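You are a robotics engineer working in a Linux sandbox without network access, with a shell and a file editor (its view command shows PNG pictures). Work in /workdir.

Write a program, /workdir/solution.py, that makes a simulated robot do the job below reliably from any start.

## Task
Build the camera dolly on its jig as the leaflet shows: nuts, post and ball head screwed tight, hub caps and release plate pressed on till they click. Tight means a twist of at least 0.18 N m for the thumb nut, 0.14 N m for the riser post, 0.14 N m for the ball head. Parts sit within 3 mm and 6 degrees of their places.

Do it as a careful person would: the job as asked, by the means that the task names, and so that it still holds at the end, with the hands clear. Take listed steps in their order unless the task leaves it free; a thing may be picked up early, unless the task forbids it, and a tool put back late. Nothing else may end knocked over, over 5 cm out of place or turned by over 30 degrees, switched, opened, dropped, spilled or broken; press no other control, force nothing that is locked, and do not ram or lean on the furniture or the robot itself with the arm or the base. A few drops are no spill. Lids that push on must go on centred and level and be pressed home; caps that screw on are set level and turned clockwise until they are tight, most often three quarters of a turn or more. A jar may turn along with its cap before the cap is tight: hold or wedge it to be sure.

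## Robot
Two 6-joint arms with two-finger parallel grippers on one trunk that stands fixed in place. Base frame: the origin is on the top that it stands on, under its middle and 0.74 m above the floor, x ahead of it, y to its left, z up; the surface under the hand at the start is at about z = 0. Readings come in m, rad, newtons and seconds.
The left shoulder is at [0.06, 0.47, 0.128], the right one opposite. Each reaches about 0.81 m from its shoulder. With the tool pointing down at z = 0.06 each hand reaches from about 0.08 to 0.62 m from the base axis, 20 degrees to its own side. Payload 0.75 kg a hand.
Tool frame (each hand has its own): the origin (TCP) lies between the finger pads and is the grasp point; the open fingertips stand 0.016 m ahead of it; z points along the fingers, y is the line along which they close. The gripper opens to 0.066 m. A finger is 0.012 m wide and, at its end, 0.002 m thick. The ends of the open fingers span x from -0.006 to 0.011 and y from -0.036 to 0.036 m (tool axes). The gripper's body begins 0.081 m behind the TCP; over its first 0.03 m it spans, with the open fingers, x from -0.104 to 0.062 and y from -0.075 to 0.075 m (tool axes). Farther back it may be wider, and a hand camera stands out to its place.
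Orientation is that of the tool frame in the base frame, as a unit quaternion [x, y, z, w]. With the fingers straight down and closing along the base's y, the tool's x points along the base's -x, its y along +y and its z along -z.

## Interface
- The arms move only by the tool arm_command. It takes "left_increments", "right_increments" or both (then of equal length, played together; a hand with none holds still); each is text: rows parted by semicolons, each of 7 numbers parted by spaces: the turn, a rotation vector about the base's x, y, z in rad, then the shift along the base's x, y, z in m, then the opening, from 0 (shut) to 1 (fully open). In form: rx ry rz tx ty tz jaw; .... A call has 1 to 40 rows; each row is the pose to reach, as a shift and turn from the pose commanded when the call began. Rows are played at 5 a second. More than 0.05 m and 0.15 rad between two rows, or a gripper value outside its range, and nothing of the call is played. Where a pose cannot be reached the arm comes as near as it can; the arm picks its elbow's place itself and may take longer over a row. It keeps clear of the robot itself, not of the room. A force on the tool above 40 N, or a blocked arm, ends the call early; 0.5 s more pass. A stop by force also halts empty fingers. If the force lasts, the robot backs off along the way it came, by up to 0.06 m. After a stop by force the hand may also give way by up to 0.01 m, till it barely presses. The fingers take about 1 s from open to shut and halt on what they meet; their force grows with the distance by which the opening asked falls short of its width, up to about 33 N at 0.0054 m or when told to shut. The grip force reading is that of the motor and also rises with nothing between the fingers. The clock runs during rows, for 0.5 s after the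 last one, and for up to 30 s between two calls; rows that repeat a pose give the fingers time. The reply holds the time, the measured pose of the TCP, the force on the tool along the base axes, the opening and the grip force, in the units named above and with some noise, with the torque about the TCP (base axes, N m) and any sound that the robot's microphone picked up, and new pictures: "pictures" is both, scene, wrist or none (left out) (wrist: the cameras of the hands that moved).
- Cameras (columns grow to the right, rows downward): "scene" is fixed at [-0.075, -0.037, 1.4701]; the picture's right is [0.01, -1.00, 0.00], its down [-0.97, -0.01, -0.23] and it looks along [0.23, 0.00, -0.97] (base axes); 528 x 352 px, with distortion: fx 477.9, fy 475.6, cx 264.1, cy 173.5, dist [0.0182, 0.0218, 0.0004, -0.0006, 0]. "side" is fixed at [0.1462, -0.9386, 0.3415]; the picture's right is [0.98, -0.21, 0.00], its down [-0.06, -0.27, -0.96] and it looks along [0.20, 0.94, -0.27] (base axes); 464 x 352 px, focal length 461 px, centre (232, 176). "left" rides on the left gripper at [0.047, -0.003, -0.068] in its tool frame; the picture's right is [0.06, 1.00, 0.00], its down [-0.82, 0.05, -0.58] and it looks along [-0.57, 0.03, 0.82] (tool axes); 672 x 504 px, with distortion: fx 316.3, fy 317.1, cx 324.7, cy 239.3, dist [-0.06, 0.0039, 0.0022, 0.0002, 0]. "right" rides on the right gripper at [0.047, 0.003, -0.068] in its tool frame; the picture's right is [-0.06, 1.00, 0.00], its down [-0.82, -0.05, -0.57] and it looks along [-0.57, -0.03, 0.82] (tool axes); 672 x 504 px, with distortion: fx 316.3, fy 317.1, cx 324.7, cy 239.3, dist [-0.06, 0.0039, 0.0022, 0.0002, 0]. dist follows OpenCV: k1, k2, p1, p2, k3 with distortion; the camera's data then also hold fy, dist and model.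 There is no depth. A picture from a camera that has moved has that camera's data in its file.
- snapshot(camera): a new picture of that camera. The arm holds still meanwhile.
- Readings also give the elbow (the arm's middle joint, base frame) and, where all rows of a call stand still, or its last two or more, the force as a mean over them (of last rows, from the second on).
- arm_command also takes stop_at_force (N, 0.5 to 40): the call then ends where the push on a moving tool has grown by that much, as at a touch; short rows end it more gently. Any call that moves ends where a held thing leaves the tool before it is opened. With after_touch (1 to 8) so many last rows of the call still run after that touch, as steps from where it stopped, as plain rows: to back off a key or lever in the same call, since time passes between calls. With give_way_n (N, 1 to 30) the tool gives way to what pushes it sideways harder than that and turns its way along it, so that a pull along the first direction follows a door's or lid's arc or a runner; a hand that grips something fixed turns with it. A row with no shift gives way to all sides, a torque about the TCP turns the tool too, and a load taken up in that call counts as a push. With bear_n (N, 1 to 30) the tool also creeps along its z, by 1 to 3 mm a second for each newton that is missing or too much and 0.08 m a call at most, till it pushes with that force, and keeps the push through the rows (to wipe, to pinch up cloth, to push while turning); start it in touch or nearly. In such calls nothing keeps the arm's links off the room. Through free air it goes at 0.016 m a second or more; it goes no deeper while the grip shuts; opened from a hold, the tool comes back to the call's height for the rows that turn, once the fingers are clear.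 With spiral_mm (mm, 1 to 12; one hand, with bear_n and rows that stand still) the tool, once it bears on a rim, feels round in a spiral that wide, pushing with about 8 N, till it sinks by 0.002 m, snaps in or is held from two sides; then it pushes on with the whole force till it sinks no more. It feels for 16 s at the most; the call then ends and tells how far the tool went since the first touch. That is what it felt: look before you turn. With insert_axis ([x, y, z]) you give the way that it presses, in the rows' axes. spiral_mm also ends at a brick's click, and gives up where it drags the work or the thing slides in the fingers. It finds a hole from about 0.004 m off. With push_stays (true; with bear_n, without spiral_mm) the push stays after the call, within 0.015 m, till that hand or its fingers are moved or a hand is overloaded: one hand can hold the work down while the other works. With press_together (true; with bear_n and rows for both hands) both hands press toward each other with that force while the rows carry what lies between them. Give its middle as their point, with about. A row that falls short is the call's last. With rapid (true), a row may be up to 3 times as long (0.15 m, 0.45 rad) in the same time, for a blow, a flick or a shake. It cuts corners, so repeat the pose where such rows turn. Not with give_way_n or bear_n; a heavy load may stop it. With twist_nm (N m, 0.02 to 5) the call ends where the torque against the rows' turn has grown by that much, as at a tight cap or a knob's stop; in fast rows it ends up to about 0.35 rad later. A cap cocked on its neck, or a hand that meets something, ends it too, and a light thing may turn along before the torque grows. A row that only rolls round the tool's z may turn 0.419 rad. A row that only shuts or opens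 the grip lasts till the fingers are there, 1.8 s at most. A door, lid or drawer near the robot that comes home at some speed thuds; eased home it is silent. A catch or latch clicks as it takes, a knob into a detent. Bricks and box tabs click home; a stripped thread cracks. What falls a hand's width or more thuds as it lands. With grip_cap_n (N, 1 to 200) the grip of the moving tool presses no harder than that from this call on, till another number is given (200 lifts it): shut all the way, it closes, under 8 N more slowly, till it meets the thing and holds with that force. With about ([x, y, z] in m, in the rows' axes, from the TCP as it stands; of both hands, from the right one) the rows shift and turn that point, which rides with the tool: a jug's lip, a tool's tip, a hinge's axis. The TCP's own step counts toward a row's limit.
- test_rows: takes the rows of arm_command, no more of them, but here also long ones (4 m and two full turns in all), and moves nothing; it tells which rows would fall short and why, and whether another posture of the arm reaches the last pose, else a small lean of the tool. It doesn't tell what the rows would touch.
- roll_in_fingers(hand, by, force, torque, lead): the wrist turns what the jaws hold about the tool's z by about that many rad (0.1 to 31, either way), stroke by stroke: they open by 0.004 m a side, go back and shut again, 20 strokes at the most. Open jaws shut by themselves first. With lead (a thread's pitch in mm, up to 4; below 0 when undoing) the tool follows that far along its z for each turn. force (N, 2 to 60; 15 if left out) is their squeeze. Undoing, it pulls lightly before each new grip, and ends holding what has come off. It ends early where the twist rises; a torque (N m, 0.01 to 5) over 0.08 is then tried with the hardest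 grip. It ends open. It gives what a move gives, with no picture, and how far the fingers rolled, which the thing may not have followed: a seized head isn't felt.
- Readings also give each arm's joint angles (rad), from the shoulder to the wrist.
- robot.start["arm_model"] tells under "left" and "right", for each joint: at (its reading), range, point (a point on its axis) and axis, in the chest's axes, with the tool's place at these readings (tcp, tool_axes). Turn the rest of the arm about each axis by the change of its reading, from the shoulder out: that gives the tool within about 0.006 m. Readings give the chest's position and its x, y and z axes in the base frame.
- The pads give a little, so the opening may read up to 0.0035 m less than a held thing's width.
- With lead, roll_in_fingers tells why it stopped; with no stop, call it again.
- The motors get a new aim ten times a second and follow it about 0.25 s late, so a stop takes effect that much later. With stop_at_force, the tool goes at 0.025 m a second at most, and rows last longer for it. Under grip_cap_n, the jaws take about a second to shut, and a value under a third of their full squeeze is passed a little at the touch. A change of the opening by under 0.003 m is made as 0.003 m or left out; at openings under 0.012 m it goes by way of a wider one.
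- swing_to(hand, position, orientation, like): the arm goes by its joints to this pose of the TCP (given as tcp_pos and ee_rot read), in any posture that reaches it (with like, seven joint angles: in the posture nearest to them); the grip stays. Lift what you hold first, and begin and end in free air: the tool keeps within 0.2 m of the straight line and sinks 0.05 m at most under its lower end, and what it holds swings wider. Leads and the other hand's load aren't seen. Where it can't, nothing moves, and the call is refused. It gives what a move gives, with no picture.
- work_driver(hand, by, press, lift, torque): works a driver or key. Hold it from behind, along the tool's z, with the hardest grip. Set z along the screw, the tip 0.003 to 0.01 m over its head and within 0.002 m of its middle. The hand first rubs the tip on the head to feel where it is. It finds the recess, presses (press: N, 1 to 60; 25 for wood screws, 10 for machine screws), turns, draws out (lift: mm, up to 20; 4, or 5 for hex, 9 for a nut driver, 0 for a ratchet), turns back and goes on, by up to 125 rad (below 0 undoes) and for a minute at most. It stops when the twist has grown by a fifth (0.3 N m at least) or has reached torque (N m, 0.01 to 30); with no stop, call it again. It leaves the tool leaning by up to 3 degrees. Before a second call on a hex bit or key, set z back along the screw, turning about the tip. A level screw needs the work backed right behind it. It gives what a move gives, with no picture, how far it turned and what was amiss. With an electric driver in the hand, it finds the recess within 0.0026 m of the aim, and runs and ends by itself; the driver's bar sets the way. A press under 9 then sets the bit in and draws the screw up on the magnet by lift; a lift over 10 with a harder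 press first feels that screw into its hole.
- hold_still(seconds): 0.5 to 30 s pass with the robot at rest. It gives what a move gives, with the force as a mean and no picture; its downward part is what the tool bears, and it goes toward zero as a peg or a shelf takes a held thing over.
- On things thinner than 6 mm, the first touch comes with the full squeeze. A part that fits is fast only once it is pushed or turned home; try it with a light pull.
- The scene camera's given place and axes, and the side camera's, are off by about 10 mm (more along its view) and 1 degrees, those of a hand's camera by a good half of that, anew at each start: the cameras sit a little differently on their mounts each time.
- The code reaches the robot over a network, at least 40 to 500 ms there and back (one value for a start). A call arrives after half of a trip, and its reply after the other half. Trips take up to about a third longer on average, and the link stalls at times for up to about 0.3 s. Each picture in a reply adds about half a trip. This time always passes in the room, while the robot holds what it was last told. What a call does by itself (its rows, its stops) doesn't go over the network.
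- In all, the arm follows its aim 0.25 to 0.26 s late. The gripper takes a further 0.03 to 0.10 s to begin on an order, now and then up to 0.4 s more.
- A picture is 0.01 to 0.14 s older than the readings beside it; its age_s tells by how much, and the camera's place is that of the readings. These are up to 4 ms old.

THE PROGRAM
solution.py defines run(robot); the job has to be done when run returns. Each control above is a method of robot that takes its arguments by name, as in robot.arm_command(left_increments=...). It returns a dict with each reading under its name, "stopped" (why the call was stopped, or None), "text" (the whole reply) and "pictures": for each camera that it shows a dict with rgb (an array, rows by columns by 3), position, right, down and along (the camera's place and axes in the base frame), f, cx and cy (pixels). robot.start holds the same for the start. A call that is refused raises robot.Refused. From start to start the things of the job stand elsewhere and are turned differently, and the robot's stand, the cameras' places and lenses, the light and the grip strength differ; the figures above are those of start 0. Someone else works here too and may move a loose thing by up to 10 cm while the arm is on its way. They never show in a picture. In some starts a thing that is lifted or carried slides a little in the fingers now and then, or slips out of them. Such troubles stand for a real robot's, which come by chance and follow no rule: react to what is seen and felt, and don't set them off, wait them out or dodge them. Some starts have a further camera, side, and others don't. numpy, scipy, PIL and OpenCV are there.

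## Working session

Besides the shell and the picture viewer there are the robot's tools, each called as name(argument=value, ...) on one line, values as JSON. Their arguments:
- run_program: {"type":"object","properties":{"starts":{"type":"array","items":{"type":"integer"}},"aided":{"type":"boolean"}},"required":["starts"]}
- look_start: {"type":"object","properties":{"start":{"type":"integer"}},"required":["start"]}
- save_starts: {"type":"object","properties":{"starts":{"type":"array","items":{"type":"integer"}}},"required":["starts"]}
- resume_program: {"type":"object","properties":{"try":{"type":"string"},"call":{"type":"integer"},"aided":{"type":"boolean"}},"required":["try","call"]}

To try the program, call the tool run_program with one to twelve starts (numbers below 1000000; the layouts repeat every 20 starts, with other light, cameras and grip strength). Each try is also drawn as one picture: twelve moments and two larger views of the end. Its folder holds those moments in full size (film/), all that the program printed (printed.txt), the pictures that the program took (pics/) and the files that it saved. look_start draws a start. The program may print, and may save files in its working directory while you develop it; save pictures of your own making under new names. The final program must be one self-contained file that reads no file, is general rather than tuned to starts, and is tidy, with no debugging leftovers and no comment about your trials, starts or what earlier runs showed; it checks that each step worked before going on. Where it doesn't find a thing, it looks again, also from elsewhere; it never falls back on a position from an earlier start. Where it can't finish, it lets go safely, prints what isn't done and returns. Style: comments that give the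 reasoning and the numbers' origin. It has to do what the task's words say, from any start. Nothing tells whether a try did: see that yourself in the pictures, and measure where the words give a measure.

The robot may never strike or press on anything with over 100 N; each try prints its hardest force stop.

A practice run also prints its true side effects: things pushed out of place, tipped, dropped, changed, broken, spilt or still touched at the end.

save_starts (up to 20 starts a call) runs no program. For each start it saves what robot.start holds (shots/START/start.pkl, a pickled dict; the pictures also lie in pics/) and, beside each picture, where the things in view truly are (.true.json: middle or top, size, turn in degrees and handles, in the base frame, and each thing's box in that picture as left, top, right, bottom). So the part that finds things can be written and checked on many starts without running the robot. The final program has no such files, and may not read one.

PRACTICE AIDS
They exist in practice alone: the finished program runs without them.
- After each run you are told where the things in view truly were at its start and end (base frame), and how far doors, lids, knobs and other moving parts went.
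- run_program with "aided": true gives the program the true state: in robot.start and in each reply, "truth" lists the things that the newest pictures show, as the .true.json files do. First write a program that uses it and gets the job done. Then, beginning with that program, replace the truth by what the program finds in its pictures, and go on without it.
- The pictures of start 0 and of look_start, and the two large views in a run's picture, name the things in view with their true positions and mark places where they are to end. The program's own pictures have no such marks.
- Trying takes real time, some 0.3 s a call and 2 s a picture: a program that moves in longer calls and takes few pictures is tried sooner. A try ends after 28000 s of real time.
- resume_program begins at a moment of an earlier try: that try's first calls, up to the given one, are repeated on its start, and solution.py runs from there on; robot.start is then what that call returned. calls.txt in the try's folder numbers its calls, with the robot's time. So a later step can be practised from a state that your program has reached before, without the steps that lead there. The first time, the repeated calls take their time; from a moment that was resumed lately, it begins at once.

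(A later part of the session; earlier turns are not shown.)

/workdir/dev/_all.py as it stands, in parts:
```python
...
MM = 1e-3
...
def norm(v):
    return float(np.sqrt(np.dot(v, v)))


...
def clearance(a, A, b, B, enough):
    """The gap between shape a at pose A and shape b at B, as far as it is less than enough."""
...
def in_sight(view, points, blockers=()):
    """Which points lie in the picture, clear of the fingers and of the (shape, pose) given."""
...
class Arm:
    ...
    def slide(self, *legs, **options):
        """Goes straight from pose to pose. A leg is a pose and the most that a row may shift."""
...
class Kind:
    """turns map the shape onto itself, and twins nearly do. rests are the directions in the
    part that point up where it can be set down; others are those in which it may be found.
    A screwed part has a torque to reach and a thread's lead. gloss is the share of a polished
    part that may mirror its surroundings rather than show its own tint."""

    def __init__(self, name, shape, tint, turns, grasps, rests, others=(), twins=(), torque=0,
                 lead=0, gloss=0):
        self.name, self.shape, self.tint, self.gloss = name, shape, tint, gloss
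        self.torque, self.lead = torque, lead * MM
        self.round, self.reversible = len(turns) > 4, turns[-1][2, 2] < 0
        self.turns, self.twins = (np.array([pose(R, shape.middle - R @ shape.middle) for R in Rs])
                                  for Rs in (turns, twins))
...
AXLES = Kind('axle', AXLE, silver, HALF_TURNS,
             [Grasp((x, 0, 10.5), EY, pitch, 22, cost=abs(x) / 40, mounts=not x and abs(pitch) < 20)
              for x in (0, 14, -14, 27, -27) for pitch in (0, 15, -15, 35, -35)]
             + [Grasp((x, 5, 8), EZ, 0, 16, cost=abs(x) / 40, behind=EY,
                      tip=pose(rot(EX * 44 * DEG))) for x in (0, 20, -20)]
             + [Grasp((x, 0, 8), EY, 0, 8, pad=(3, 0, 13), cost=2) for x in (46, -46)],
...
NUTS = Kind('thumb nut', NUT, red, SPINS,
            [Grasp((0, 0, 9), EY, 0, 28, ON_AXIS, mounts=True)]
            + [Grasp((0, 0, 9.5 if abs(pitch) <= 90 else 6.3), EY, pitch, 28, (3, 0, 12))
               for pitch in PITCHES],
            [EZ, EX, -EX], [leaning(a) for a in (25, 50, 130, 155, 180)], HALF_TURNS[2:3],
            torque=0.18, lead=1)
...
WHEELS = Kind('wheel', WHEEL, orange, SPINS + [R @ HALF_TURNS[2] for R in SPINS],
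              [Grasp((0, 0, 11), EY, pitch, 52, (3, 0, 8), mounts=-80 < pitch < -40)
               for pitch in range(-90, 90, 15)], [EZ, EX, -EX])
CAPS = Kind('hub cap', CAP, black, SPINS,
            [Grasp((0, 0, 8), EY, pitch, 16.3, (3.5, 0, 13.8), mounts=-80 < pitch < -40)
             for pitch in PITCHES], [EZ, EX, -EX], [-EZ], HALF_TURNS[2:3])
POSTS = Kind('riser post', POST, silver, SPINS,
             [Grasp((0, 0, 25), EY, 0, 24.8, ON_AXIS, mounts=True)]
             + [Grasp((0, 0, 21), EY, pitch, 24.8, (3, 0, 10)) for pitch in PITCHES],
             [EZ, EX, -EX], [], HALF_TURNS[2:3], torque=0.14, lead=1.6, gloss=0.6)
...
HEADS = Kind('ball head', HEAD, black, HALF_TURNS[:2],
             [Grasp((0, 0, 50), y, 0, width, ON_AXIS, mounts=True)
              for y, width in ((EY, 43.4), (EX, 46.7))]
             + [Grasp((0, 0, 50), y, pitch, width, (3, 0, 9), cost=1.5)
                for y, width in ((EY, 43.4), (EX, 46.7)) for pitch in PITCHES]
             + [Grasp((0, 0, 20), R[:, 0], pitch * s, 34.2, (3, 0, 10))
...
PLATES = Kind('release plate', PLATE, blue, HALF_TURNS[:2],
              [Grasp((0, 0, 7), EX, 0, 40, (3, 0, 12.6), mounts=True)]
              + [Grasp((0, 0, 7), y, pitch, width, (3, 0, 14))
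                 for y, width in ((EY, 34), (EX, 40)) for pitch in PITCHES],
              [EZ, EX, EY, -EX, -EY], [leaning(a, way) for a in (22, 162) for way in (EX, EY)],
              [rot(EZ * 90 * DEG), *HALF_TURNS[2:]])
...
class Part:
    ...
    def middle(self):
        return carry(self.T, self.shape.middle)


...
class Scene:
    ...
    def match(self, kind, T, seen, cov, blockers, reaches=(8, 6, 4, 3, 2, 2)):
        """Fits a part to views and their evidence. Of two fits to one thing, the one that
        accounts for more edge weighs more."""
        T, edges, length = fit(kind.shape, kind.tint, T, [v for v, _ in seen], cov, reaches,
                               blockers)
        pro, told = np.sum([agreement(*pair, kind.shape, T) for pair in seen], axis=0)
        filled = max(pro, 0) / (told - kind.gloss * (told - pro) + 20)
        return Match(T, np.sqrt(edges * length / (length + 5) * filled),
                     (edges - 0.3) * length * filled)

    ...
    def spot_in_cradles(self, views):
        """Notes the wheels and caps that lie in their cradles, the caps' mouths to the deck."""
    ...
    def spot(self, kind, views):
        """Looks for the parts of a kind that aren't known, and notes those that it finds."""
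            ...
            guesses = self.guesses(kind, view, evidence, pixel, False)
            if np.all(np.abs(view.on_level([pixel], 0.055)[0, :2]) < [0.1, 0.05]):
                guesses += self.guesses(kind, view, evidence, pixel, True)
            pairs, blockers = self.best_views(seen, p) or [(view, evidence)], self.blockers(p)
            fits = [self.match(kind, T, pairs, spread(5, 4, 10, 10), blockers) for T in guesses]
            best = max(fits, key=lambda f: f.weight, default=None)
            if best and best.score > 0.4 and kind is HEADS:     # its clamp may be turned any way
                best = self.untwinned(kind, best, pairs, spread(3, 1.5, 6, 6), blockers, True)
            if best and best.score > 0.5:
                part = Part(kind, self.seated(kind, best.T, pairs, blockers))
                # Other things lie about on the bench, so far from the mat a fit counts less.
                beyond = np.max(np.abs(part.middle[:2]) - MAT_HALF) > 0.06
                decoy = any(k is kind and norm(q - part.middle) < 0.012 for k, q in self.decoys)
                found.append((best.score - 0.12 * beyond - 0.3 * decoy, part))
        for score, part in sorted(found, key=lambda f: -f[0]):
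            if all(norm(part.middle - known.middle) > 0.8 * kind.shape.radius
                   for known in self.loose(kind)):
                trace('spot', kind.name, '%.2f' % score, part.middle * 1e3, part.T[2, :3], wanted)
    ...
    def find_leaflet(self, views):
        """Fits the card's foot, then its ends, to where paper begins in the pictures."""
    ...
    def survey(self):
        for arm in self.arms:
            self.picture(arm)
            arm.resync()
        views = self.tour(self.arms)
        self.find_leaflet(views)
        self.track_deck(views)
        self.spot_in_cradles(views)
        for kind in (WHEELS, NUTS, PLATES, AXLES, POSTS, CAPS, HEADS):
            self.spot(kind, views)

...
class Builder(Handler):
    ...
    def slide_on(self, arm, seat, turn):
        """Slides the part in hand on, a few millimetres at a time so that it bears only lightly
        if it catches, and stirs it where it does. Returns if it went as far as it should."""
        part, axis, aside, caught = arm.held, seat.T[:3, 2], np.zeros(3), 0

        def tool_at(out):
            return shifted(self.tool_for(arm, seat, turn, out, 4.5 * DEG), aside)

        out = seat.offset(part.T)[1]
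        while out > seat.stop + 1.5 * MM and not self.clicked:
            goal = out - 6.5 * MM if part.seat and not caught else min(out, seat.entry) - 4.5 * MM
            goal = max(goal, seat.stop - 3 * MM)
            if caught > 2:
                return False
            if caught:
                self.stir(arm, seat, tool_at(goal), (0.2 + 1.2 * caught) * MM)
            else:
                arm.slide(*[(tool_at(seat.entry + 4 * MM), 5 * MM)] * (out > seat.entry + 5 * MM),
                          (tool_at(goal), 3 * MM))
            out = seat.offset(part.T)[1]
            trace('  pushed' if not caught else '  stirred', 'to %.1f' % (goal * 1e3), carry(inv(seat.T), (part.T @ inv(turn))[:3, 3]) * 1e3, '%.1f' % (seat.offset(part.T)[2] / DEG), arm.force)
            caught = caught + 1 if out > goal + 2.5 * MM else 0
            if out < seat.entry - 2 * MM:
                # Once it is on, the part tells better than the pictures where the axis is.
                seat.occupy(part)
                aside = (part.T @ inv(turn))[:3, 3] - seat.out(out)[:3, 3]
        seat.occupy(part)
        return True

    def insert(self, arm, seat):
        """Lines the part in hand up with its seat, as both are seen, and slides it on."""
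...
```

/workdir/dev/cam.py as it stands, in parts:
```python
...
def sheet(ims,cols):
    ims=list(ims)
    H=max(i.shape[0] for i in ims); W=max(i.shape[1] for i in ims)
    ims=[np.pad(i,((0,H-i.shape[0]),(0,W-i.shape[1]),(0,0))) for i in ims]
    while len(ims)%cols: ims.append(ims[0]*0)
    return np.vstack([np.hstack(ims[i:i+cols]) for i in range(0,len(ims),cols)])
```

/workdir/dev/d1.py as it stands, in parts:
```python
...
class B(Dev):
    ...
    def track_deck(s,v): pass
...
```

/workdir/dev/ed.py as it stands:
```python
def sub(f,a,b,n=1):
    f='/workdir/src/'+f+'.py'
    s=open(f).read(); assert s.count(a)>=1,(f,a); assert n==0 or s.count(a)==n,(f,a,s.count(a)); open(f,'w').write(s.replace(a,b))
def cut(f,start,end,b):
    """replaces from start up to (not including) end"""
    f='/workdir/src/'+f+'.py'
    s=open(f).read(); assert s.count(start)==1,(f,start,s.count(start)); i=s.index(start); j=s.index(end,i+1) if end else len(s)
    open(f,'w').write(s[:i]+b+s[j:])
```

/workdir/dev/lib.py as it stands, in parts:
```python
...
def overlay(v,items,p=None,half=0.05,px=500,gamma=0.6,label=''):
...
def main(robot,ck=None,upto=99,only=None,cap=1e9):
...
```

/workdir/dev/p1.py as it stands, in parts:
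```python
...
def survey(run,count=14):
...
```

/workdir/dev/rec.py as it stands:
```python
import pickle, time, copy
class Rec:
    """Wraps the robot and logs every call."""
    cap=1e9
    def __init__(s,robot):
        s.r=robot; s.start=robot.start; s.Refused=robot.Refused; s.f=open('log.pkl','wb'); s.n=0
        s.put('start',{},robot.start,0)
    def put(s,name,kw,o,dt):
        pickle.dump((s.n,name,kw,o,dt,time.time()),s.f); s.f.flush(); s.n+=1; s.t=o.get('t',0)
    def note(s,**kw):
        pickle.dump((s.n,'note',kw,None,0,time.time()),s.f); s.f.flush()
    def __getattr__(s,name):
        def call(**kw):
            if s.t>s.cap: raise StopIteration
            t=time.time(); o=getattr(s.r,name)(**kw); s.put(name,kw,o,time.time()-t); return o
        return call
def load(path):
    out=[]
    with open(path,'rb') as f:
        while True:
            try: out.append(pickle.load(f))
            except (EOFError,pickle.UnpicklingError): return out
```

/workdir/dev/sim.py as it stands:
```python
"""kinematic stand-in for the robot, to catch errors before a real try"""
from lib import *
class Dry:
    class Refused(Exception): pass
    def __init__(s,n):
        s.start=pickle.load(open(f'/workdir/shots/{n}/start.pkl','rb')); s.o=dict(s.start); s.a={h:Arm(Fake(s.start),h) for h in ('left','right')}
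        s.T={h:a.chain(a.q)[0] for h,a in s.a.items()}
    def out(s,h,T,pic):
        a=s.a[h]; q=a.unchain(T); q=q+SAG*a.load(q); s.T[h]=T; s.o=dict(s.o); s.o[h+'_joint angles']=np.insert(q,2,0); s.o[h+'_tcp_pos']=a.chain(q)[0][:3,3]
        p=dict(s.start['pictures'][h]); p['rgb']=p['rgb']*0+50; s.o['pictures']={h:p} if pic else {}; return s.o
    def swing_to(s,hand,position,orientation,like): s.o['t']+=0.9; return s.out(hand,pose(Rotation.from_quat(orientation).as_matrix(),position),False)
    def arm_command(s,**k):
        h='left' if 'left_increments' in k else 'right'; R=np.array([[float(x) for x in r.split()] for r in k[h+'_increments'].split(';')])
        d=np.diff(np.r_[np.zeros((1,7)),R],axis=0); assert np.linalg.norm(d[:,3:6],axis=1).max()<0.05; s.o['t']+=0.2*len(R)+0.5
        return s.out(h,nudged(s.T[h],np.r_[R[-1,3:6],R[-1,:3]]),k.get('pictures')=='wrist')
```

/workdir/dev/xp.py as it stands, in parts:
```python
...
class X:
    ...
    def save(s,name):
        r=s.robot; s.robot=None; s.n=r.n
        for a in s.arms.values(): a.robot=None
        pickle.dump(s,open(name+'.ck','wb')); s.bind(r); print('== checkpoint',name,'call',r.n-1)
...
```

```bash
cd /workdir/dev; timeout 550 python p1.py 016_start{18,0,3,14,10,2,1,22,7,11,15,17} 2>&1 | cut -c1-330
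```

```text
8 [-0.15 -0.40  0.04  1.16  0.23  0.80] start 18 leaflet [203.63 -17.99] 2 offgrid []
    nut  0.79(-0,0,0|0/0) 0.79(-0,-0,-0|0/0) x0.53[-46,480] x0.53[-4,478]   late  0.86(-0,0,0|0/0) x0.39[-79,468] x0.39[-83,472]   axle  0.70(-0,0,-0|0/0) 0.70(0,0,-0|0/0) x0.42[-251,-520]   post  0.71(0,-0,-1|90/90) x0.60[127,-296] x0.58[128,-296] x0.46[-263,-516]   head  0.66(-0,-0,0|84/83)   cpu 30
8 [-0.14 -0.01  0.02  0.48  0.41  0.91] start 0 leaflet [201.73 -32.95] 3 offgrid []
    nut  0.85(-0,-0,0|49/48) 0.77(0,0,-0|0/0) x0.52[-46,481] x0.51[-46,482]   late  0.71(1,-0,-1|171/0)   axle  0.81(-0,0,-0|0/0) 0.75(-0,-0,0|0/0)   post  0.72(0,0,-1|90/90) x0.42[238,-239]   head  0.72(-0,0,-0|78/78)   cpu 25
8 [-0.14 -0.17  0.03  0.87  0.82  0.57] start 3 leaflet [188.00   0.00] 0 offgrid []
    nut  0.81(-0,-0,-0|0/0) 0.72(1,-0,0|50/49) x0.53[-46,480] x0.53[-4,480]   late  0.83(-0,0,0|0/0)   axle  0.71(-0,-0,-0|0/0) 0.57(-0,0,-0|13/14)   post  0.72(-0,0,-1|90/90) x0.39[-272,30] x0.38[-271,20]   head  0.64(-0,-0,3|76/83)   cpu 30
8 [-0.13 -0.04  0.06  0.49  0.69  0.70] start 14 leaflet [195.57  44.97] -2 offgrid []
    nut  0.79(-0,0,-0|0/0) 0.72(-0,-0,0|22/23) x0.52[-4,480] x0.51[-3,480]   late  0.82(-0,0,0|0/0)   axle  0.77(0,-0,-0|90/90) 0.73(-0,0,-0|5/5)   post  0.62(-0,-0,-1|90/90) x0.39[-273,-20]   head  0.66(2,-0,-1|84/83) x0.56[-8,-21]   cpu 34
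8 [-0.08  0.06 -0.01  0.25  0.22  1.19] start 10 leaflet [191.00   0.00] -1 offgrid []
    nut  0.79(-0,0,0|0/0) 0.70(0,0,-0|180/180) x0.55[-46,483] x0.53[-46,481]   late  0.78(-1,-0,0|25/26) x0.39[-84,482]   axle  0.78(-0,0,-0|0/0) 0.72(-0,0,-0|0/0)   post  0.71(0,0,-1|90/90) x0.54[125,-374]   head  0.70(1,-0,-0|83/83)   cpu 32
8 [-0.13 -0.25  0.03  1.01  0.57  1.42] start 2 leaflet [206.00 -33.00] 0 offgrid []
    nut  0.71(0,-1,0|90/90) 0.65(-0,-0,0|90/90) x0.53[-46,480] x0.51[-46,483]   late  0.81(-0,0,0|0/0)   axle  0.76(-0,0,-0|0/0) 0.67(0,0,-0|0/0)   post  0.68(-0,1,-1|90/90)   head  0.69(-0,0,1|71/70)   cpu 32
8 [-0.09  0.09  0.02  0.40  0.57  0.61] start 1 leaflet [184.84   9.00] 1 offgrid []
    nut  0.80(-0,-0,0|0/0) 0.76(0,0,-0|0/0) x0.54[-4,479] x0.54[-4,479]   late  0.73(1,-0,-4|169/0)   axle  0.76(0,0,-0|0/0) 0.73(-0,0,-0|16/18)   post  0.69(0,0,-1|90/90) x0.40[-271,-28]   head  0.65(0,0,0|78/79)   cpu 29
8 [-0.11 -0.14 -0.02  0.60  0.15  0.81] start 22 leaflet [206.00 -33.00] 0 offgrid []
    nut  0.70(0,-1,0|90/90) 0.63(-0,-0,0|90/90) x0.52[-45,480] x0.52[-4,480]   late  0.81(-0,0,0|0/0)   axle  0.76(-0,0,-0|0/0) 0.67(0,0,-0|0/0)   post  0.63(-0,1,-1|90/90)   head  0.60(-0,-0,2|73/70)   cpu 33
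8 [-0.09  0.11  0.03  0.08  0.56  0.72] start 7 leaflet [197.26 -15.00] 1 offgrid []
    nut  0.78(-0,0,-0|0/0) 0.77(-0,0,-0|0/0) x0.50[-4,481] x0.47[-3,481]   late  0.81(-1,-0,0|14/15)   axle  0.71(0,0,-0|0/0) 0.68(0,0,-0|0/0)   post  0.65(0,0,-1|90/90) x0.53[150,-337] x0.52[158,-334]   head  0.60(-1,1,2|85/89)   cpu 35
8 [-0.09  0.03  0.02  0.54  0.36  0.62] start 11 leaflet [206.16  -3.00] 3 offgrid []
    nut  0.78(-0,-0,0|0/0) 0.67(-0,0,0|50/50) x0.53[-4,479] x0.53[-4,479]   late  0.78(-1,0,0|26/27)   axle  0.77(-0,0,-0|0/0) 0.67(-0,1,-1|4/4)   post  0.77(0,1,-1|90/90) x0.51[89,-201] x0.41[-286,-107]   head  0.66(-0,0,-0|83/83)   cpu 34
8 [-0.09  0.01  0.03  0.42  0.17  1.19] start 15 leaflet [187.37  35.99] 1 offgrid []
    nut  0.74(0,0,-0|0/0) 0.71(-0,0,-0|0/0) x0.53[-4,479] x0.53[-4,479]   late  0.84(-1,-0,0|0/0)   axle  0.76(-0,0,-0|0/0) 0.68(-0,0,-0|0/0)   post  0.67(-0,0,-1|90/90) x0.44[-272,-23] x0.38[-259,-563]   head  0.72(0,1,-0|83/83)   cpu 29
8 [-0.13 -0.41  0.02  1.04  0.35  0.65] start 17 leaflet [202.06  26.98] 2 offgrid []
    nut  0.83(-0,0,1|50/49) 0.78(-0,-0,0|0/0) x0.53[-4,480] x0.53[-46,481]   late  0.75(-1,0,1|28/28) x0.39[-83,471]   axle  0.70(-0,0,-0|0/0) 0.68(2,0,-3|12/0) x0.52[-194,-331]   post  0.69(-0,0,-1|90/90) x0.54[50,-330] x0.41[-211,-312] x0.40[-185,489]   head  0.59(0,0,0|83/83)   cpu 34
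```

```bash
cd /workdir/dev; python - <<'E'
from ed import *
sub('i_build','''                arm.slide(*[(tool_at(seat.entry + 4 * MM), 5 * MM)] * (out > seat.entry + 5 * MM),
                          (tool_at(goal), 3 * MM))
''','''                near = seat.entry + 4 * MM
                lead_in = [(tool_at(near), 5 * MM)] if out > near else []
                arm.slide(*lead_in, (tool_at(goal), 3 * MM))
''')
sub('g_scene','filled = max(pro, 0) / (told - kind.gloss * (told - pro) + 20)','filled = max(pro, 0) / (told - kind.gloss * abs(T[2, 2]) * (told - pro) + 20)')
sub('f_kind','''gloss is the share of a polished
    part that may mirror its surroundings rather than show its own tint."""''','''gloss is the share of a polished
    part that, upright, may mirror the ground rather than show its own tint."""''')
E
cat > p8.py <<'E'
from p1 import *
ims=[]
for run in sys.argv[1:]:
    n=int(run.split('start')[1]); s,views=survey('../runs/'+run); s.find_leaflet(views); s.track_deck(views[2:]); s.spot_in_cradles(views[2:])
    for kind in (NUTS,PLATES,AXLES,POSTS,HEADS):
        found=s.spot(kind,views[2:]); done=[]
        for sc,p in sorted(found,key=lambda f:-f[0]):
            if all(norm(p.middle-q.middle)>0.015 for q in s.parts+done) and sc>0.45 and kind is not NUTS:
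                done.append(p); v=min((v for v in views[2:] if in_sight(v,p.middle[None])[0]),key=lambda v:norm(v.T[:3,3]-p.middle)); ims.append(overlay(v,[(p.shape,p.T)],p.middle,0.05,300,label='%d %s %.2f'%(n,kind.name[-4:],sc)))
save('a',sheet(ims,5))
E
(timeout 500 python d1.py 18 2>&1 | tail -5; grep -E "plan|TROUB" /tmp/dry/trace.txt | cut -c1-120) & python p8.py 016_start{18,14,10,7,11,17}; wait
```

```text
749.1999999999995 352 20.342514865
[2 2] plan axle 0 0.6 right pick 0.2 slack 5.0 tilt 15 [ 114.00 -203.00   19.00] None
[15 24] plan axle 0 0.4 left pick 0.1 slack 5.0 tilt 0 [141.00 218.00  19.00] None
[28 46] plan thumb nut 0 2.9 right pick 0.0 slack 5.0 tilt 0 [ -12.00 -357.00   18.00] None
[75 141] plan thumb nut 0 0.7 left pick 0.0 slack 5.0 tilt 0 [ 35.00 330.00  18.00] None
[121 246] plan wheel 0 1.5 left pick 0.2 slack 5.0 tilt 15 [  5.00 150.00  37.00] None
[135 275] plan wheel 0 1.4 right pick 0.3 slack 5.0 tilt 15 [   5.00 -150.00   37.00] None
[151 308] plan wheel 0 1.2 left pick 0.3 slack 5.0 tilt 15 [  5.00 220.00  37.00] None
[167 339] plan wheel 0 1.0 right pick 0.3 slack 5.0 tilt 15 [   5.00 -220.00   37.00] None
[183 370] plan hub cap 0 7.1 left pick 4.5 slack 5.0 tilt 15 [-80.00 150.00  19.15] None
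[199 412] plan hub cap 0 7.1 right pick 4.5 slack 5.0 tilt 15 [ -80.00 -220.00   19.15] None
[214 441] plan hub cap 0 7.1 left pick 4.5 slack 5.0 tilt 15 [-80.00 220.00  19.15] None
[229 469] plan hub cap 0 7.1 right pick 4.5 slack 5.0 tilt 15 [ -80.00 -150.00   19.15] None
[248 505] plan riser post 1 8.7 left pick 1.7 slack 5.0 tilt 45 [-68.00 297.00  23.38] [-110.00 -115.00   11.00]
[257 526] plan riser post 0 0.6 right pick 0.0 slack 5.0 tilt 0 [-110.00 -115.00   33.00] None
[291 617] plan ball head 1 11.0 right pick 2.8 slack 5.0 tilt 38 [ 117.00 -287.00   31.42] [   0.00 -105.00   11.00]
[299 640] plan ball head 0 -2.4 right pick 0.0 slack 5.0 tilt 0 [   0.00 -105.00   39.25] None
[337 715] plan release plate 0 0.4 right pick 0.1 slack 5.0 tilt 0 [ -62.00 -267.00   18.15] None
```

View /workdir/v/a.png

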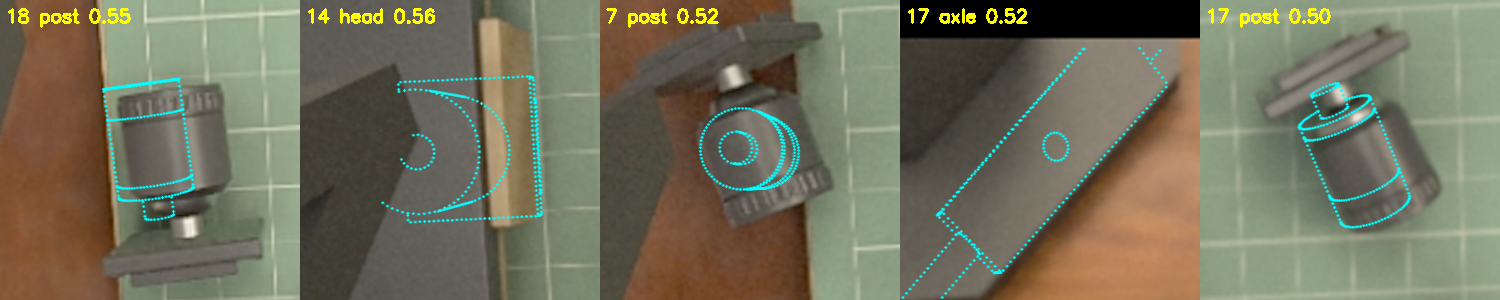

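```bash
cd /workdir/dev; python - <<'E'
from ed import *
sub('g_scene','''            if best and best.score > 0.5:
                part =''','''            if best and best.score > 0.5 and all(   # it can't lie inside something else
                    clearance(kind.shape, best.T, *thing, 0) > -5 * MM for thing in blockers):
                part =''')
sub('g_scene','for kind in (WHEELS, NUTS, PLATES, AXLES, POSTS, CAPS, HEADS):','for kind in (WHEELS, NUTS, PLATES, AXLES, CAPS, HEADS, POSTS):')
E
sed -i 's/for kind in (NUTS,PLATES,AXLES,POSTS,HEADS)/for kind in (NUTS,PLATES,AXLES,HEADS,POSTS)/' p1.py p8.py
(timeout 550 python p1.py 016_start{18,14,10} 2>&1 | cut -c1-330 | grep nut) & timeout 550 python p1.py 016_start{7,11,17} 2>&1 | cut -c1-330 | grep nut; wait
cat > ../solution.py <<'E'
import sys,os
sys.path.insert(0,'/workdir/dev')
from lib import *
def run(robot):
    main(robot,cap=1700)
E
```

```text
    nut  0.79(-0,0,0|0/0) 0.79(-0,-0,-0|0/0) x0.53[-46,480] x0.53[-4,478]   late  0.86(-0,0,0|0/0) x0.39[-79,468] x0.39[-83,472]   axle  0.70(-0,0,-0|0/0) 0.70(0,0,-0|0/0) x0.42[-251,-520]   head  0.66(-0,-0,0|84/83)   post  0.70(0,-0,-1|90/90) x0.44[-263,-516]   cpu 25
    nut  0.79(-0,0,-0|0/0) 0.72(-0,-0,0|22/23) x0.52[-4,480] x0.51[-3,480]   late  0.82(-0,0,0|0/0)   axle  0.77(0,-0,-0|90/90) 0.73(-0,0,-0|5/5)   head  0.66(2,-0,-1|84/83)   post  0.58(-0,-0,-1|90/90)   cpu 29
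    nut  0.79(-0,0,0|0/0) 0.70(0,0,-0|180/180) x0.55[-46,483] x0.53[-46,481]   late  0.78(-1,-0,0|25/26) x0.39[-84,482]   axle  0.78(-0,0,-0|0/0) 0.72(-0,0,-0|0/0)   head  0.70(1,-0,-0|83/83)   post  0.69(0,0,-1|90/90)   cpu 28
    nut  0.78(-0,0,-0|0/0) 0.77(-0,0,-0|0/0) x0.50[-4,481] x0.47[-3,481]   late  0.81(-1,-0,0|14/15)   axle  0.71(0,0,-0|0/0) 0.68(0,0,-0|0/0)   head  0.60(-1,1,2|85/89)   post  0.63(0,0,-1|90/90)   cpu 30
    nut  0.78(-0,-0,0|0/0) 0.67(-0,0,0|50/50) x0.53[-4,479] x0.53[-4,479]   late  0.78(-1,0,0|26/27)   axle  0.77(-0,0,-0|0/0) 0.67(-0,1,-1|4/4)   head  0.66(-0,0,-0|83/83)   post  0.75(0,1,-1|90/90)   cpu 29
    nut  0.83(-0,0,1|50/49) 0.78(-0,-0,0|0/0) x0.53[-4,480] x0.53[-46,481]   late  0.75(-1,0,1|28/28) x0.39[-83,471]   axle  0.70(-0,0,-0|0/0) 0.68(2,0,-3|12/0) x0.52[-194,-331]   head  0.59(0,0,0|83/83)   post  0.67(-0,0,-1|90/90) x0.39[-211,-312] x0.38[-185,489]   cpu 30
```

run_program(starts=[18,0,14,2,7,17], aided=true)

```text
start 18: the program ran to its end; ended at 289 s after 123 calls; force stops 0; side effects: none; picture: runs/017_start18/film.png
truly, at the start (base frame, m): dolly axle middle [0.506, 0.193, 0.019], turned -64.0 degrees; skate wheel middle [0.37, 0.125, 0.037], turned 0.0 degrees; skate wheel middle [0.37, -0.175, 0.037], turned 0.0 degrees; dolly axle middle [0.479, -0.228, 0.019], turned 38.0 degrees; skate wheel middle [0.37, 0.195, 0.037], turned 0.0 degrees; skate wheel middle [0.37, -0.245, 0.037], turned 0.0 degrees; thumb nut middle [0.4, 0.305, 0.018], turned 77.0 degrees; hub cap middle [0.285, 0.125, 0.019], turned 19.0 degrees; hub cap middle [0.285, -0.175, 0.019], turned 19.0 degrees; thumb nut middle [0.353, -0.382, 0.018], turned 103.0 degrees; hub cap middle [0.285, 0.195, 0.019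], turned 19.0 degrees; hub cap middle [0.285, -0.245, 0.019], turned 19.0 degrees; riser post middle [0.297, 0.272, 0.024], turned 97.0 degrees; ball head middle [0.482, -0.312, 0.031], turned -175.0 degrees; release plate middle [0.303, -0.292, 0.018], turned 69.0 degrees; dolly deck middle [0.365, -0.025, 0.051], turned -90.0 degrees
truly, at the end (base frame, m): dolly axle middle [0.297, -0.026, 0.05], turned -89.0 degrees; skate wheel middle [0.37, 0.125, 0.037], turned 0.0 degrees; skate wheel middle [0.37, -0.175, 0.037], turned 0.0 degrees; dolly axle middle [0.434, -0.024, 0.05], turned 90.0 degrees; skate wheel middle [0.37, 0.195, 0.037], turned 0.0 degrees; skate wheel middle [0.37, -0.245, 0.037], turned 0.0 degrees; thumb nut middle [0.4, 0.305, 0.018], turned 77.0 degrees; hub cap middle [0.285, 0.125, 0.019], turned 19.0 degrees; hub cap middle [0.285, -0.175, 0.019], turned 19.0 degrees; thumb nut middle [0.433, -0.024, 0.071], turned -178.0 degrees; hub cap middle [0.285, 0.195, 0.019], turned 19.0 degrees; hub cap middle [0.285, -0.245, 0.019], turned 19.0 degrees; riser post middle [0.3, 0.272, 0.024], turned 8.0 degrees; ball head middle [0.482, -0.312, 0.031], turned -175.0 degrees; release plate middle [0.303, -0.292, 0.018], turned 69.0 degrees; dolly deck middle [0.366, -0.025, 0.051], turned -90.0 degrees
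thumb nut: the right arm refused a move: row 1 steps farther than a row can; nothing moved
thumb nut: the right arm refused a move: row 1 steps farther than a row can; nothing moved
thumb nut: the right arm refused a move: row 1 steps farther than a row can; nothing moved
thumb nut: the right arm refused a move: row 1 steps farther than a row can; nothing moved
thumb nut: the right arm refused a move: row 1 steps farther than a row can; nothing moved
thumb nut: the right arm refused a move: row 1 steps farther than a row can; nothing moved
thumb nut: the right arm refused a move: row 1 steps farther than a row can; nothing moved
thumb nut: the right arm refused a move: row 1 steps farther than a row can; nothing moved
END Trouble('a thumb nut could not be put on')
mounted 2 t 289 calls 116 cpu 42

start 0: the program ran to its end; ended at 286 s after 123 calls; force stops 0; side effects: none; picture: runs/017_start0/film.png
truly, at the start (base frame, m): dolly axle middle [0.35, 0.089, 0.019], turned 161.0 degrees; skate wheel middle [0.32, 0.175, 0.037], turned 0.0 degrees; skate wheel middle [0.32, -0.125, 0.037], turned 0.0 degrees; dolly axle middle [0.433, -0.2, 0.019], turned -132.0 degrees; skate wheel middle [0.32, 0.245, 0.037], turned 0.0 degrees; skate wheel middle [0.32, -0.195, 0.037], turned 0.0 degrees; thumb nut middle [0.188, 0.256, 0.018], turned 120.0 degrees; hub cap middle [0.235, 0.175, 0.019], turned 19.0 degrees; hub cap middle [0.235, -0.125, 0.019], turned 19.0 degrees; thumb nut middle [0.291, -0.383, 0.012], turned 86.0 degrees; hub cap middle [0.235, 0.245, 0.019], turned 19.0 degrees; hub cap middle [0.235, -0.195, 0.019], turned 19.0 degrees; riser post middle [0.439, 0.389, 0.024], turned 122.0 degrees; ball head middle [0.494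, -0.363, 0.023], turned -126.0 degrees; release plate middle [0.148, -0.149, 0.007], turned 2.0 degrees; dolly deck middle [0.315, 0.025, 0.051], turned -90.0 degrees
truly, at the end (base frame, m): dolly axle middle [0.247, 0.024, 0.05], turned 90.0 degrees; skate wheel middle [0.32, 0.175, 0.037], turned 0.0 degrees; skate wheel middle [0.32, -0.125, 0.037], turned 0.0 degrees; dolly axle middle [0.383, 0.027, 0.05], turned -89.0 degrees; skate wheel middle [0.32, 0.245, 0.037], turned 0.0 degrees; skate wheel middle [0.32, -0.195, 0.037], turned 0.0 degrees; thumb nut middle [0.383, 0.026, 0.071], turned -81.0 degrees; hub cap middle [0.235, 0.175, 0.019], turned 19.0 degrees; hub cap middle [0.235, -0.125, 0.019], turned 19.0 degrees; thumb nut middle [0.291, -0.383, 0.012], turned 88.0 degrees; hub cap middle [0.235, 0.245, 0.019], turned 19.0 degrees; hub cap middle [0.235, -0.195, 0.019], turned 19.0 degrees; riser post middle [0.441, 0.39, 0.024], turned 32.0 degrees; ball head middle [0.494, -0.363, 0.023], turned -126.0 degrees; release plate middle [0.148, -0.149, 0.007], turned 2.0 degrees; dolly deck middle [0.315, 0.025, 0.051], turned -89.0 degrees
thumb nut: the left arm refused a move: row 1 steps farther than a row can; nothing moved
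thumb nut: the left arm refused a move: row 1 steps farther than a row can; nothing moved
thumb nut: the left arm refused a move: row 1 steps farther than a row can; nothing moved
thumb nut: the left arm refused a move: row 1 steps farther than a row can; nothing moved
thumb nut: the left arm refused a move: row 1 steps farther than a row can; nothing moved
thumb nut: the left arm refused a move: row 1 steps farther than a row can; nothing moved
thumb nut: the left arm refused a move: row 1 steps farther than a row can; nothing moved
thumb nut: the left arm refused a move: row 1 steps farther than a row can; nothing moved
END Trouble('a thumb nut could not be put on')
mounted 2 t 286 calls 116 cpu 42

start 14: the program ran to its end; ended at 334 s after 132 calls; force stops 0; side effects: none; picture: runs/017_start14/film.png
truly, at the start (base frame, m): dolly axle middle [0.477, -0.048, 0.011], turned 97.0 degrees; skate wheel middle [0.32, 0.175, 0.037], turned 0.0 degrees; skate wheel middle [0.32, -0.125, 0.037], turned 0.0 degrees; dolly axle middle [0.51, -0.248, 0.011], turned -9.0 degrees; skate wheel middle [0.32, 0.245, 0.037], turned 0.0 degrees; skate wheel middle [0.32, -0.195, 0.037], turned 0.0 degrees; thumb nut middle [0.308, 0.39, 0.018], turned 159.0 degrees; hub cap middle [0.235, 0.175, 0.019], turned 19.0 degrees; hub cap middle [0.235, -0.125, 0.019], turned 19.0 degrees; thumb nut middle [0.41, -0.386, 0.009], turned -102.0 degrees; hub cap middle [0.235, 0.245, 0.019], turned 19.0 degrees; hub cap middle [0.235, -0.195, 0.019], turned 19.0 degrees; riser post middle [0.184, 0.162, 0.024], turned 52.0 degrees; ball head middle [0.489, -0.343, 0.02], turned -8.0 degrees; release plate middle [0.255, -0.267, 0.018], turned -143.0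 degrees; dolly deck middle [0.315, 0.025, 0.051], turned -90.0 degrees
truly, at the end (base frame, m): dolly axle middle [0.248, 0.026, 0.05], turned 90.0 degrees; skate wheel middle [0.32, 0.175, 0.037], turned 0.0 degrees; skate wheel middle [0.32, -0.125, 0.037], turned 0.0 degrees; dolly axle middle [0.384, 0.026, 0.05], turned 90.0 degrees; skate wheel middle [0.32, 0.245, 0.037], turned 0.0 degrees; skate wheel middle [0.32, -0.195, 0.037], turned 0.0 degrees; thumb nut middle [0.383, 0.026, 0.07], turned -44.0 degrees; hub cap middle [0.235, 0.175, 0.019], turned 19.0 degrees; hub cap middle [0.235, -0.125, 0.019], turned 19.0 degrees; thumb nut middle [0.41, -0.386, 0.009], turned -102.0 degrees; hub cap middle [0.235, 0.245, 0.019], turned 19.0 degrees; hub cap middle [0.235, -0.195, 0.019], turned 19.0 degrees; riser post middle [0.184, 0.162, 0.024], turned 52.0 degrees; ball head middle [0.489, -0.343, 0.02], turned -8.0 degrees; release plate middle [0.255, -0.267, 0.018], turned -143.0 degrees; dolly deck middle [0.315, 0.025, 0.051], turned -90.0 degrees
axle: a axle is not where it was
thumb nut: the left arm refused a move: row 1 steps farther than a row can; nothing moved
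thumb nut: the left arm refused a move: row 1 steps farther than a row can; nothing moved
thumb nut: the left arm refused a move: row 1 steps farther than a row can; nothing moved
thumb nut: the left arm refused a move: row 1 steps farther than a row can; nothing moved
thumb nut: the left arm refused a move: row 1 steps farther than a row can; nothing moved
thumb nut: the left arm refused a move: row 1 steps farther than a row can; nothing moved
thumb nut: the left arm refused a move: row 1 steps farther than a row can; nothing moved
thumb nut: the left arm refused a move: row 1 steps farther than a row can; nothing moved
END Trouble('a thumb nut could not be put on')
mounted 2 t 333 calls 125 cpu 49

start 2: the program ran to its end; ended at 387 s after 145 calls; force stops 0; side effects: none; picture: runs/017_start2/film.png
truly, at the start (base frame, m): dolly axle middle [0.47, 0.094, 0.019], turned 27.0 degrees; skate wheel middle [0.37, 0.125, 0.037], turned 0.0 degrees; skate wheel middle [0.37, -0.175, 0.037], turned 0.0 degrees; dolly axle middle [0.465, -0.215, 0.019], turned -90.0 degrees; skate wheel middle [0.37, 0.195, 0.037], turned 0.0 degrees; skate wheel middle [0.37, -0.245, 0.037], turned 0.0 degrees; thumb nut middle [0.393, 0.39, 0.014], turned 5.0 degrees; hub cap middle [0.285, 0.125, 0.019], turned 19.0 degrees; hub cap middle [0.285, -0.175, 0.019], turned 19.0 degrees; thumb nut middle [0.388, -0.438, 0.014], turned 4.0 degrees; hub cap middle [0.285, 0.195, 0.019], turned 19.0 degrees; hub cap middle [0.285, -0.245, 0.019], turned 19.0 degrees; riser post middle [0.463, 0.34, 0.024], turned 59.0 degrees; ball head middle [0.524, -0.245, 0.025], turned -84.0 degrees; release plate middle [0.25, -0.107, 0.018], turned -137.0 degrees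; dolly deck middle [0.365, -0.025, 0.051], turned -90.0 degrees
truly, at the end (base frame, m): dolly axle middle [0.298, -0.027, 0.05], turned -89.0 degrees; skate wheel middle [0.37, 0.125, 0.037], turned 0.0 degrees; skate wheel middle [0.37, -0.175, 0.037], turned -180.0 degrees; dolly axle middle [0.433, -0.024, 0.05], turned 91.0 degrees; skate wheel middle [0.37, 0.195, 0.037], turned 0.0 degrees; skate wheel middle [0.37, -0.245, 0.037], turned -180.0 degrees; thumb nut middle [0.393, 0.39, 0.014], turned 5.0 degrees; hub cap middle [0.285, 0.125, 0.019], turned 19.0 degrees; hub cap middle [0.285, -0.175, 0.019], turned 19.0 degrees; thumb nut middle [0.433, -0.024, 0.071], turned 58.0 degrees; hub cap middle [0.285, 0.195, 0.019], turned 19.0 degrees; hub cap middle [0.285, -0.245, 0.019], turned 19.0 degrees; riser post middle [0.465, 0.339, 0.024], turned -24.0 degrees; ball head middle [0.524, -0.245, 0.026], turned -84.0 degrees; release plate middle [0.25, -0.107, 0.018], turned -137.0 degrees; dolly deck middle [0.365, -0.025, 0.051], turned -89.0 degrees
thumb nut: the right arm refused a move: row 1 steps farther than a row can; nothing moved
thumb nut: the right arm refused a move: row 1 steps farther than a row can; nothing moved
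thumb nut: the right arm refused a move: row 1 steps farther than a row can; nothing moved
thumb nut: a thumb nut is not where it was
thumb nut: the right arm refused a move: row 1 steps farther than a row can; nothing moved
thumb nut: the right arm refused a move: row 1 steps farther than a row can; nothing moved
thumb nut: the right arm refused a move: row 1 steps farther than a row can; nothing moved
thumb nut: the right arm refused a move: row 1 steps farther than a row can; nothing moved
END Trouble('a thumb nut could not be put on')
mounted 2 t 387 calls 139 cpu 60

start 7: the program ran to its end; ended at 301 s after 121 calls; force stops 0; side effects: none; picture: runs/017_start7/film.png
truly, at the start (base frame, m): dolly axle middle [0.445, 0.175, 0.019], turned 124.0 degrees; skate wheel middle [0.32, 0.225, 0.037], turned 0.0 degrees; skate wheel middle [0.32, -0.075, 0.037], turned 0.0 degrees; dolly axle middle [0.415, -0.115, 0.019], turned -90.0 degrees; skate wheel middle [0.32, 0.295, 0.037], turned 0.0 degrees; skate wheel middle [0.32, -0.145, 0.037], turned 0.0 degrees; thumb nut middle [0.231, 0.335, 0.018], turned -102.0 degrees; hub cap middle [0.235, 0.225, 0.019], turned 19.0 degrees; hub cap middle [0.235, -0.075, 0.019], turned 19.0 degrees; thumb nut middle [0.289, -0.302, 0.018], turned -117.0 degrees; hub cap middle [0.235, 0.295, 0.019], turned 19.0 degrees; hub cap middle [0.235, -0.145, 0.019], turned 19.0 degrees; riser post middle [0.369, 0.439, 0.024], turned 135.0 degrees; ball head middle [0.47, -0.267, 0.028], turned 18.0 degrees; release plate middle [0.15, -0.164, 0.013], turned -58.0 degrees; dolly deck middle [0.315, 0.075, 0.051], turned -90.0 degrees
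truly, at the end (base frame, m): dolly axle middle [0.383, 0.074, 0.05], turned 90.0 degrees; skate wheel middle [0.32, 0.225, 0.037], turned 0.0 degrees; skate wheel middle [0.32, -0.075, 0.037], turned 0.0 degrees; dolly axle middle [0.247, 0.077, 0.05], turned -90.0 degrees; skate wheel middle [0.32, 0.295, 0.037], turned 0.0 degrees; skate wheel middle [0.32, -0.145, 0.037], turned 0.0 degrees; thumb nut middle [0.383, 0.075, 0.071], turned 30.0 degrees; hub cap middle [0.235, 0.225, 0.019], turned 19.0 degrees; hub cap middle [0.235, -0.075, 0.019], turned 19.0 degrees; thumb nut middle [0.289, -0.302, 0.018], turned -117.0 degrees; hub cap middle [0.235, 0.295, 0.019], turned 19.0 degrees; hub cap middle [0.235, -0.145, 0.019], turned 19.0 degrees; riser post middle [0.366, 0.439, 0.024], turned 178.0 degrees; ball head middle [0.47, -0.267, 0.028], turned 18.0 degrees; release plate middle [0.15, -0.164, 0.013], turned -58.0 degrees; dolly deck middle [0.315, 0.075, 0.051], turned -90.0 degrees
thumb nut: the left arm refused a move: row 1 steps farther than a row can; nothing moved
thumb nut: the left arm refused a move: row 1 steps farther than a row can; nothing moved
thumb nut: the left arm refused a move: row 1 steps farther than a row can; nothing moved
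thumb nut: the left arm refused a move: row 1 steps farther than a row can; nothing moved
thumb nut: the left arm refused a move: row 1 steps farther than a row can; nothing moved
thumb nut: the left arm refused a move: row 1 steps farther than a row can; nothing moved
thumb nut: the left arm refused a move: row 1 steps farther than a row can; nothing moved
thumb nut: the left arm refused a move: row 1 steps farther than a row can; nothing moved
END Trouble('a thumb nut could not be put on')
mounted 2 t 301 calls 114 cpu 50

start 17: the program ran to its end; ended at 265 s after 112 calls; force stops 0; side effects: none; picture: runs/017_start17/film.png
truly, at the start (base frame, m): dolly axle middle [0.433, 0.152, 0.019], turned -153.0 degrees; skate wheel middle [0.32, 0.075, 0.037], turned 0.0 degrees; skate wheel middle [0.32, -0.225, 0.037], turned 0.0 degrees; dolly axle middle [0.486, -0.443, 0.008], turned -79.0 degrees; skate wheel middle [0.32, 0.145, 0.037], turned 0.0 degrees; skate wheel middle [0.32, -0.295, 0.037], turned 0.0 degrees; thumb nut middle [0.469, 0.219, 0.012], turned 172.0 degrees; hub cap middle [0.235, 0.075, 0.019], turned 19.0 degrees; hub cap middle [0.235, -0.225, 0.019], turned 19.0 degrees; thumb nut middle [0.334, -0.333, 0.018], turned -177.0 degrees; hub cap middle [0.235, 0.145, 0.019], turned 19.0 degrees; hub cap middle [0.235, -0.295, 0.019], turned 19.0 degrees; riser post middle [0.385, 0.272, 0.024], turned 28.0 degrees; ball head middle [0.363, -0.411, 0.031], turned 25.0 degrees; release plate middle [0.167, -0.263, 0.017], turned 158.0 degrees; dolly deck middle [0.315, -0.075, 0.051], turned -90.0 degrees
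truly, at the end (base frame, m): dolly axle middle [0.248, -0.076, 0.05], turned 90.0 degrees; skate wheel middle [0.32, 0.075, 0.037], turned 0.0 degrees; skate wheel middle [0.32, -0.225, 0.037], turned 0.0 degrees; dolly axle middle [0.384, -0.075, 0.05], turned 90.0 degrees; skate wheel middle [0.32, 0.145, 0.037], turned 0.0 degrees; skate wheel middle [0.32, -0.295, 0.037], turned 0.0 degrees; thumb nut middle [0.469, 0.219, 0.012], turned 172.0 degrees; hub cap middle [0.235, 0.075, 0.019], turned 19.0 degrees; hub cap middle [0.235, -0.225, 0.019], turned 19.0 degrees; thumb nut middle [0.383, -0.076, 0.071], turned -164.0 degrees; hub cap middle [0.235, 0.145, 0.019], turned 19.0 degrees; hub cap middle [0.235, -0.295, 0.019], turned 19.0 degrees; riser post middle [0.386, 0.27, 0.024], turned -53.0 degrees; ball head middle [0.363, -0.411, 0.031], turned 25.0 degrees; release plate middle [0.166, -0.263, 0.017], turned 158.0 degrees; dolly deck middle [0.315, -0.076, 0.051], turned -90.0 degrees
thumb nut: the right arm refused a move: row 1 steps farther than a row can; nothing moved
thumb nut: the right arm refused a move: row 1 steps farther than a row can; nothing moved
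thumb nut: the right arm refused a move: row 1 steps farther than a row can; nothing moved
thumb nut: the right arm refused a move: row 1 steps farther than a row can; nothing moved
thumb nut: the right arm refused a move: row 1 steps farther than a row can; nothing moved
thumb nut: the right arm refused a move: row 1 steps farther than a row can; nothing moved
thumb nut: the right arm refused a move: row 1 steps farther than a row can; nothing moved
thumb nut: the right arm refused a move: row 1 steps farther than a row can; nothing moved
END Trouble('a thumb nut could not be put on')
mounted 2 t 265 calls 105 cpu 49
```

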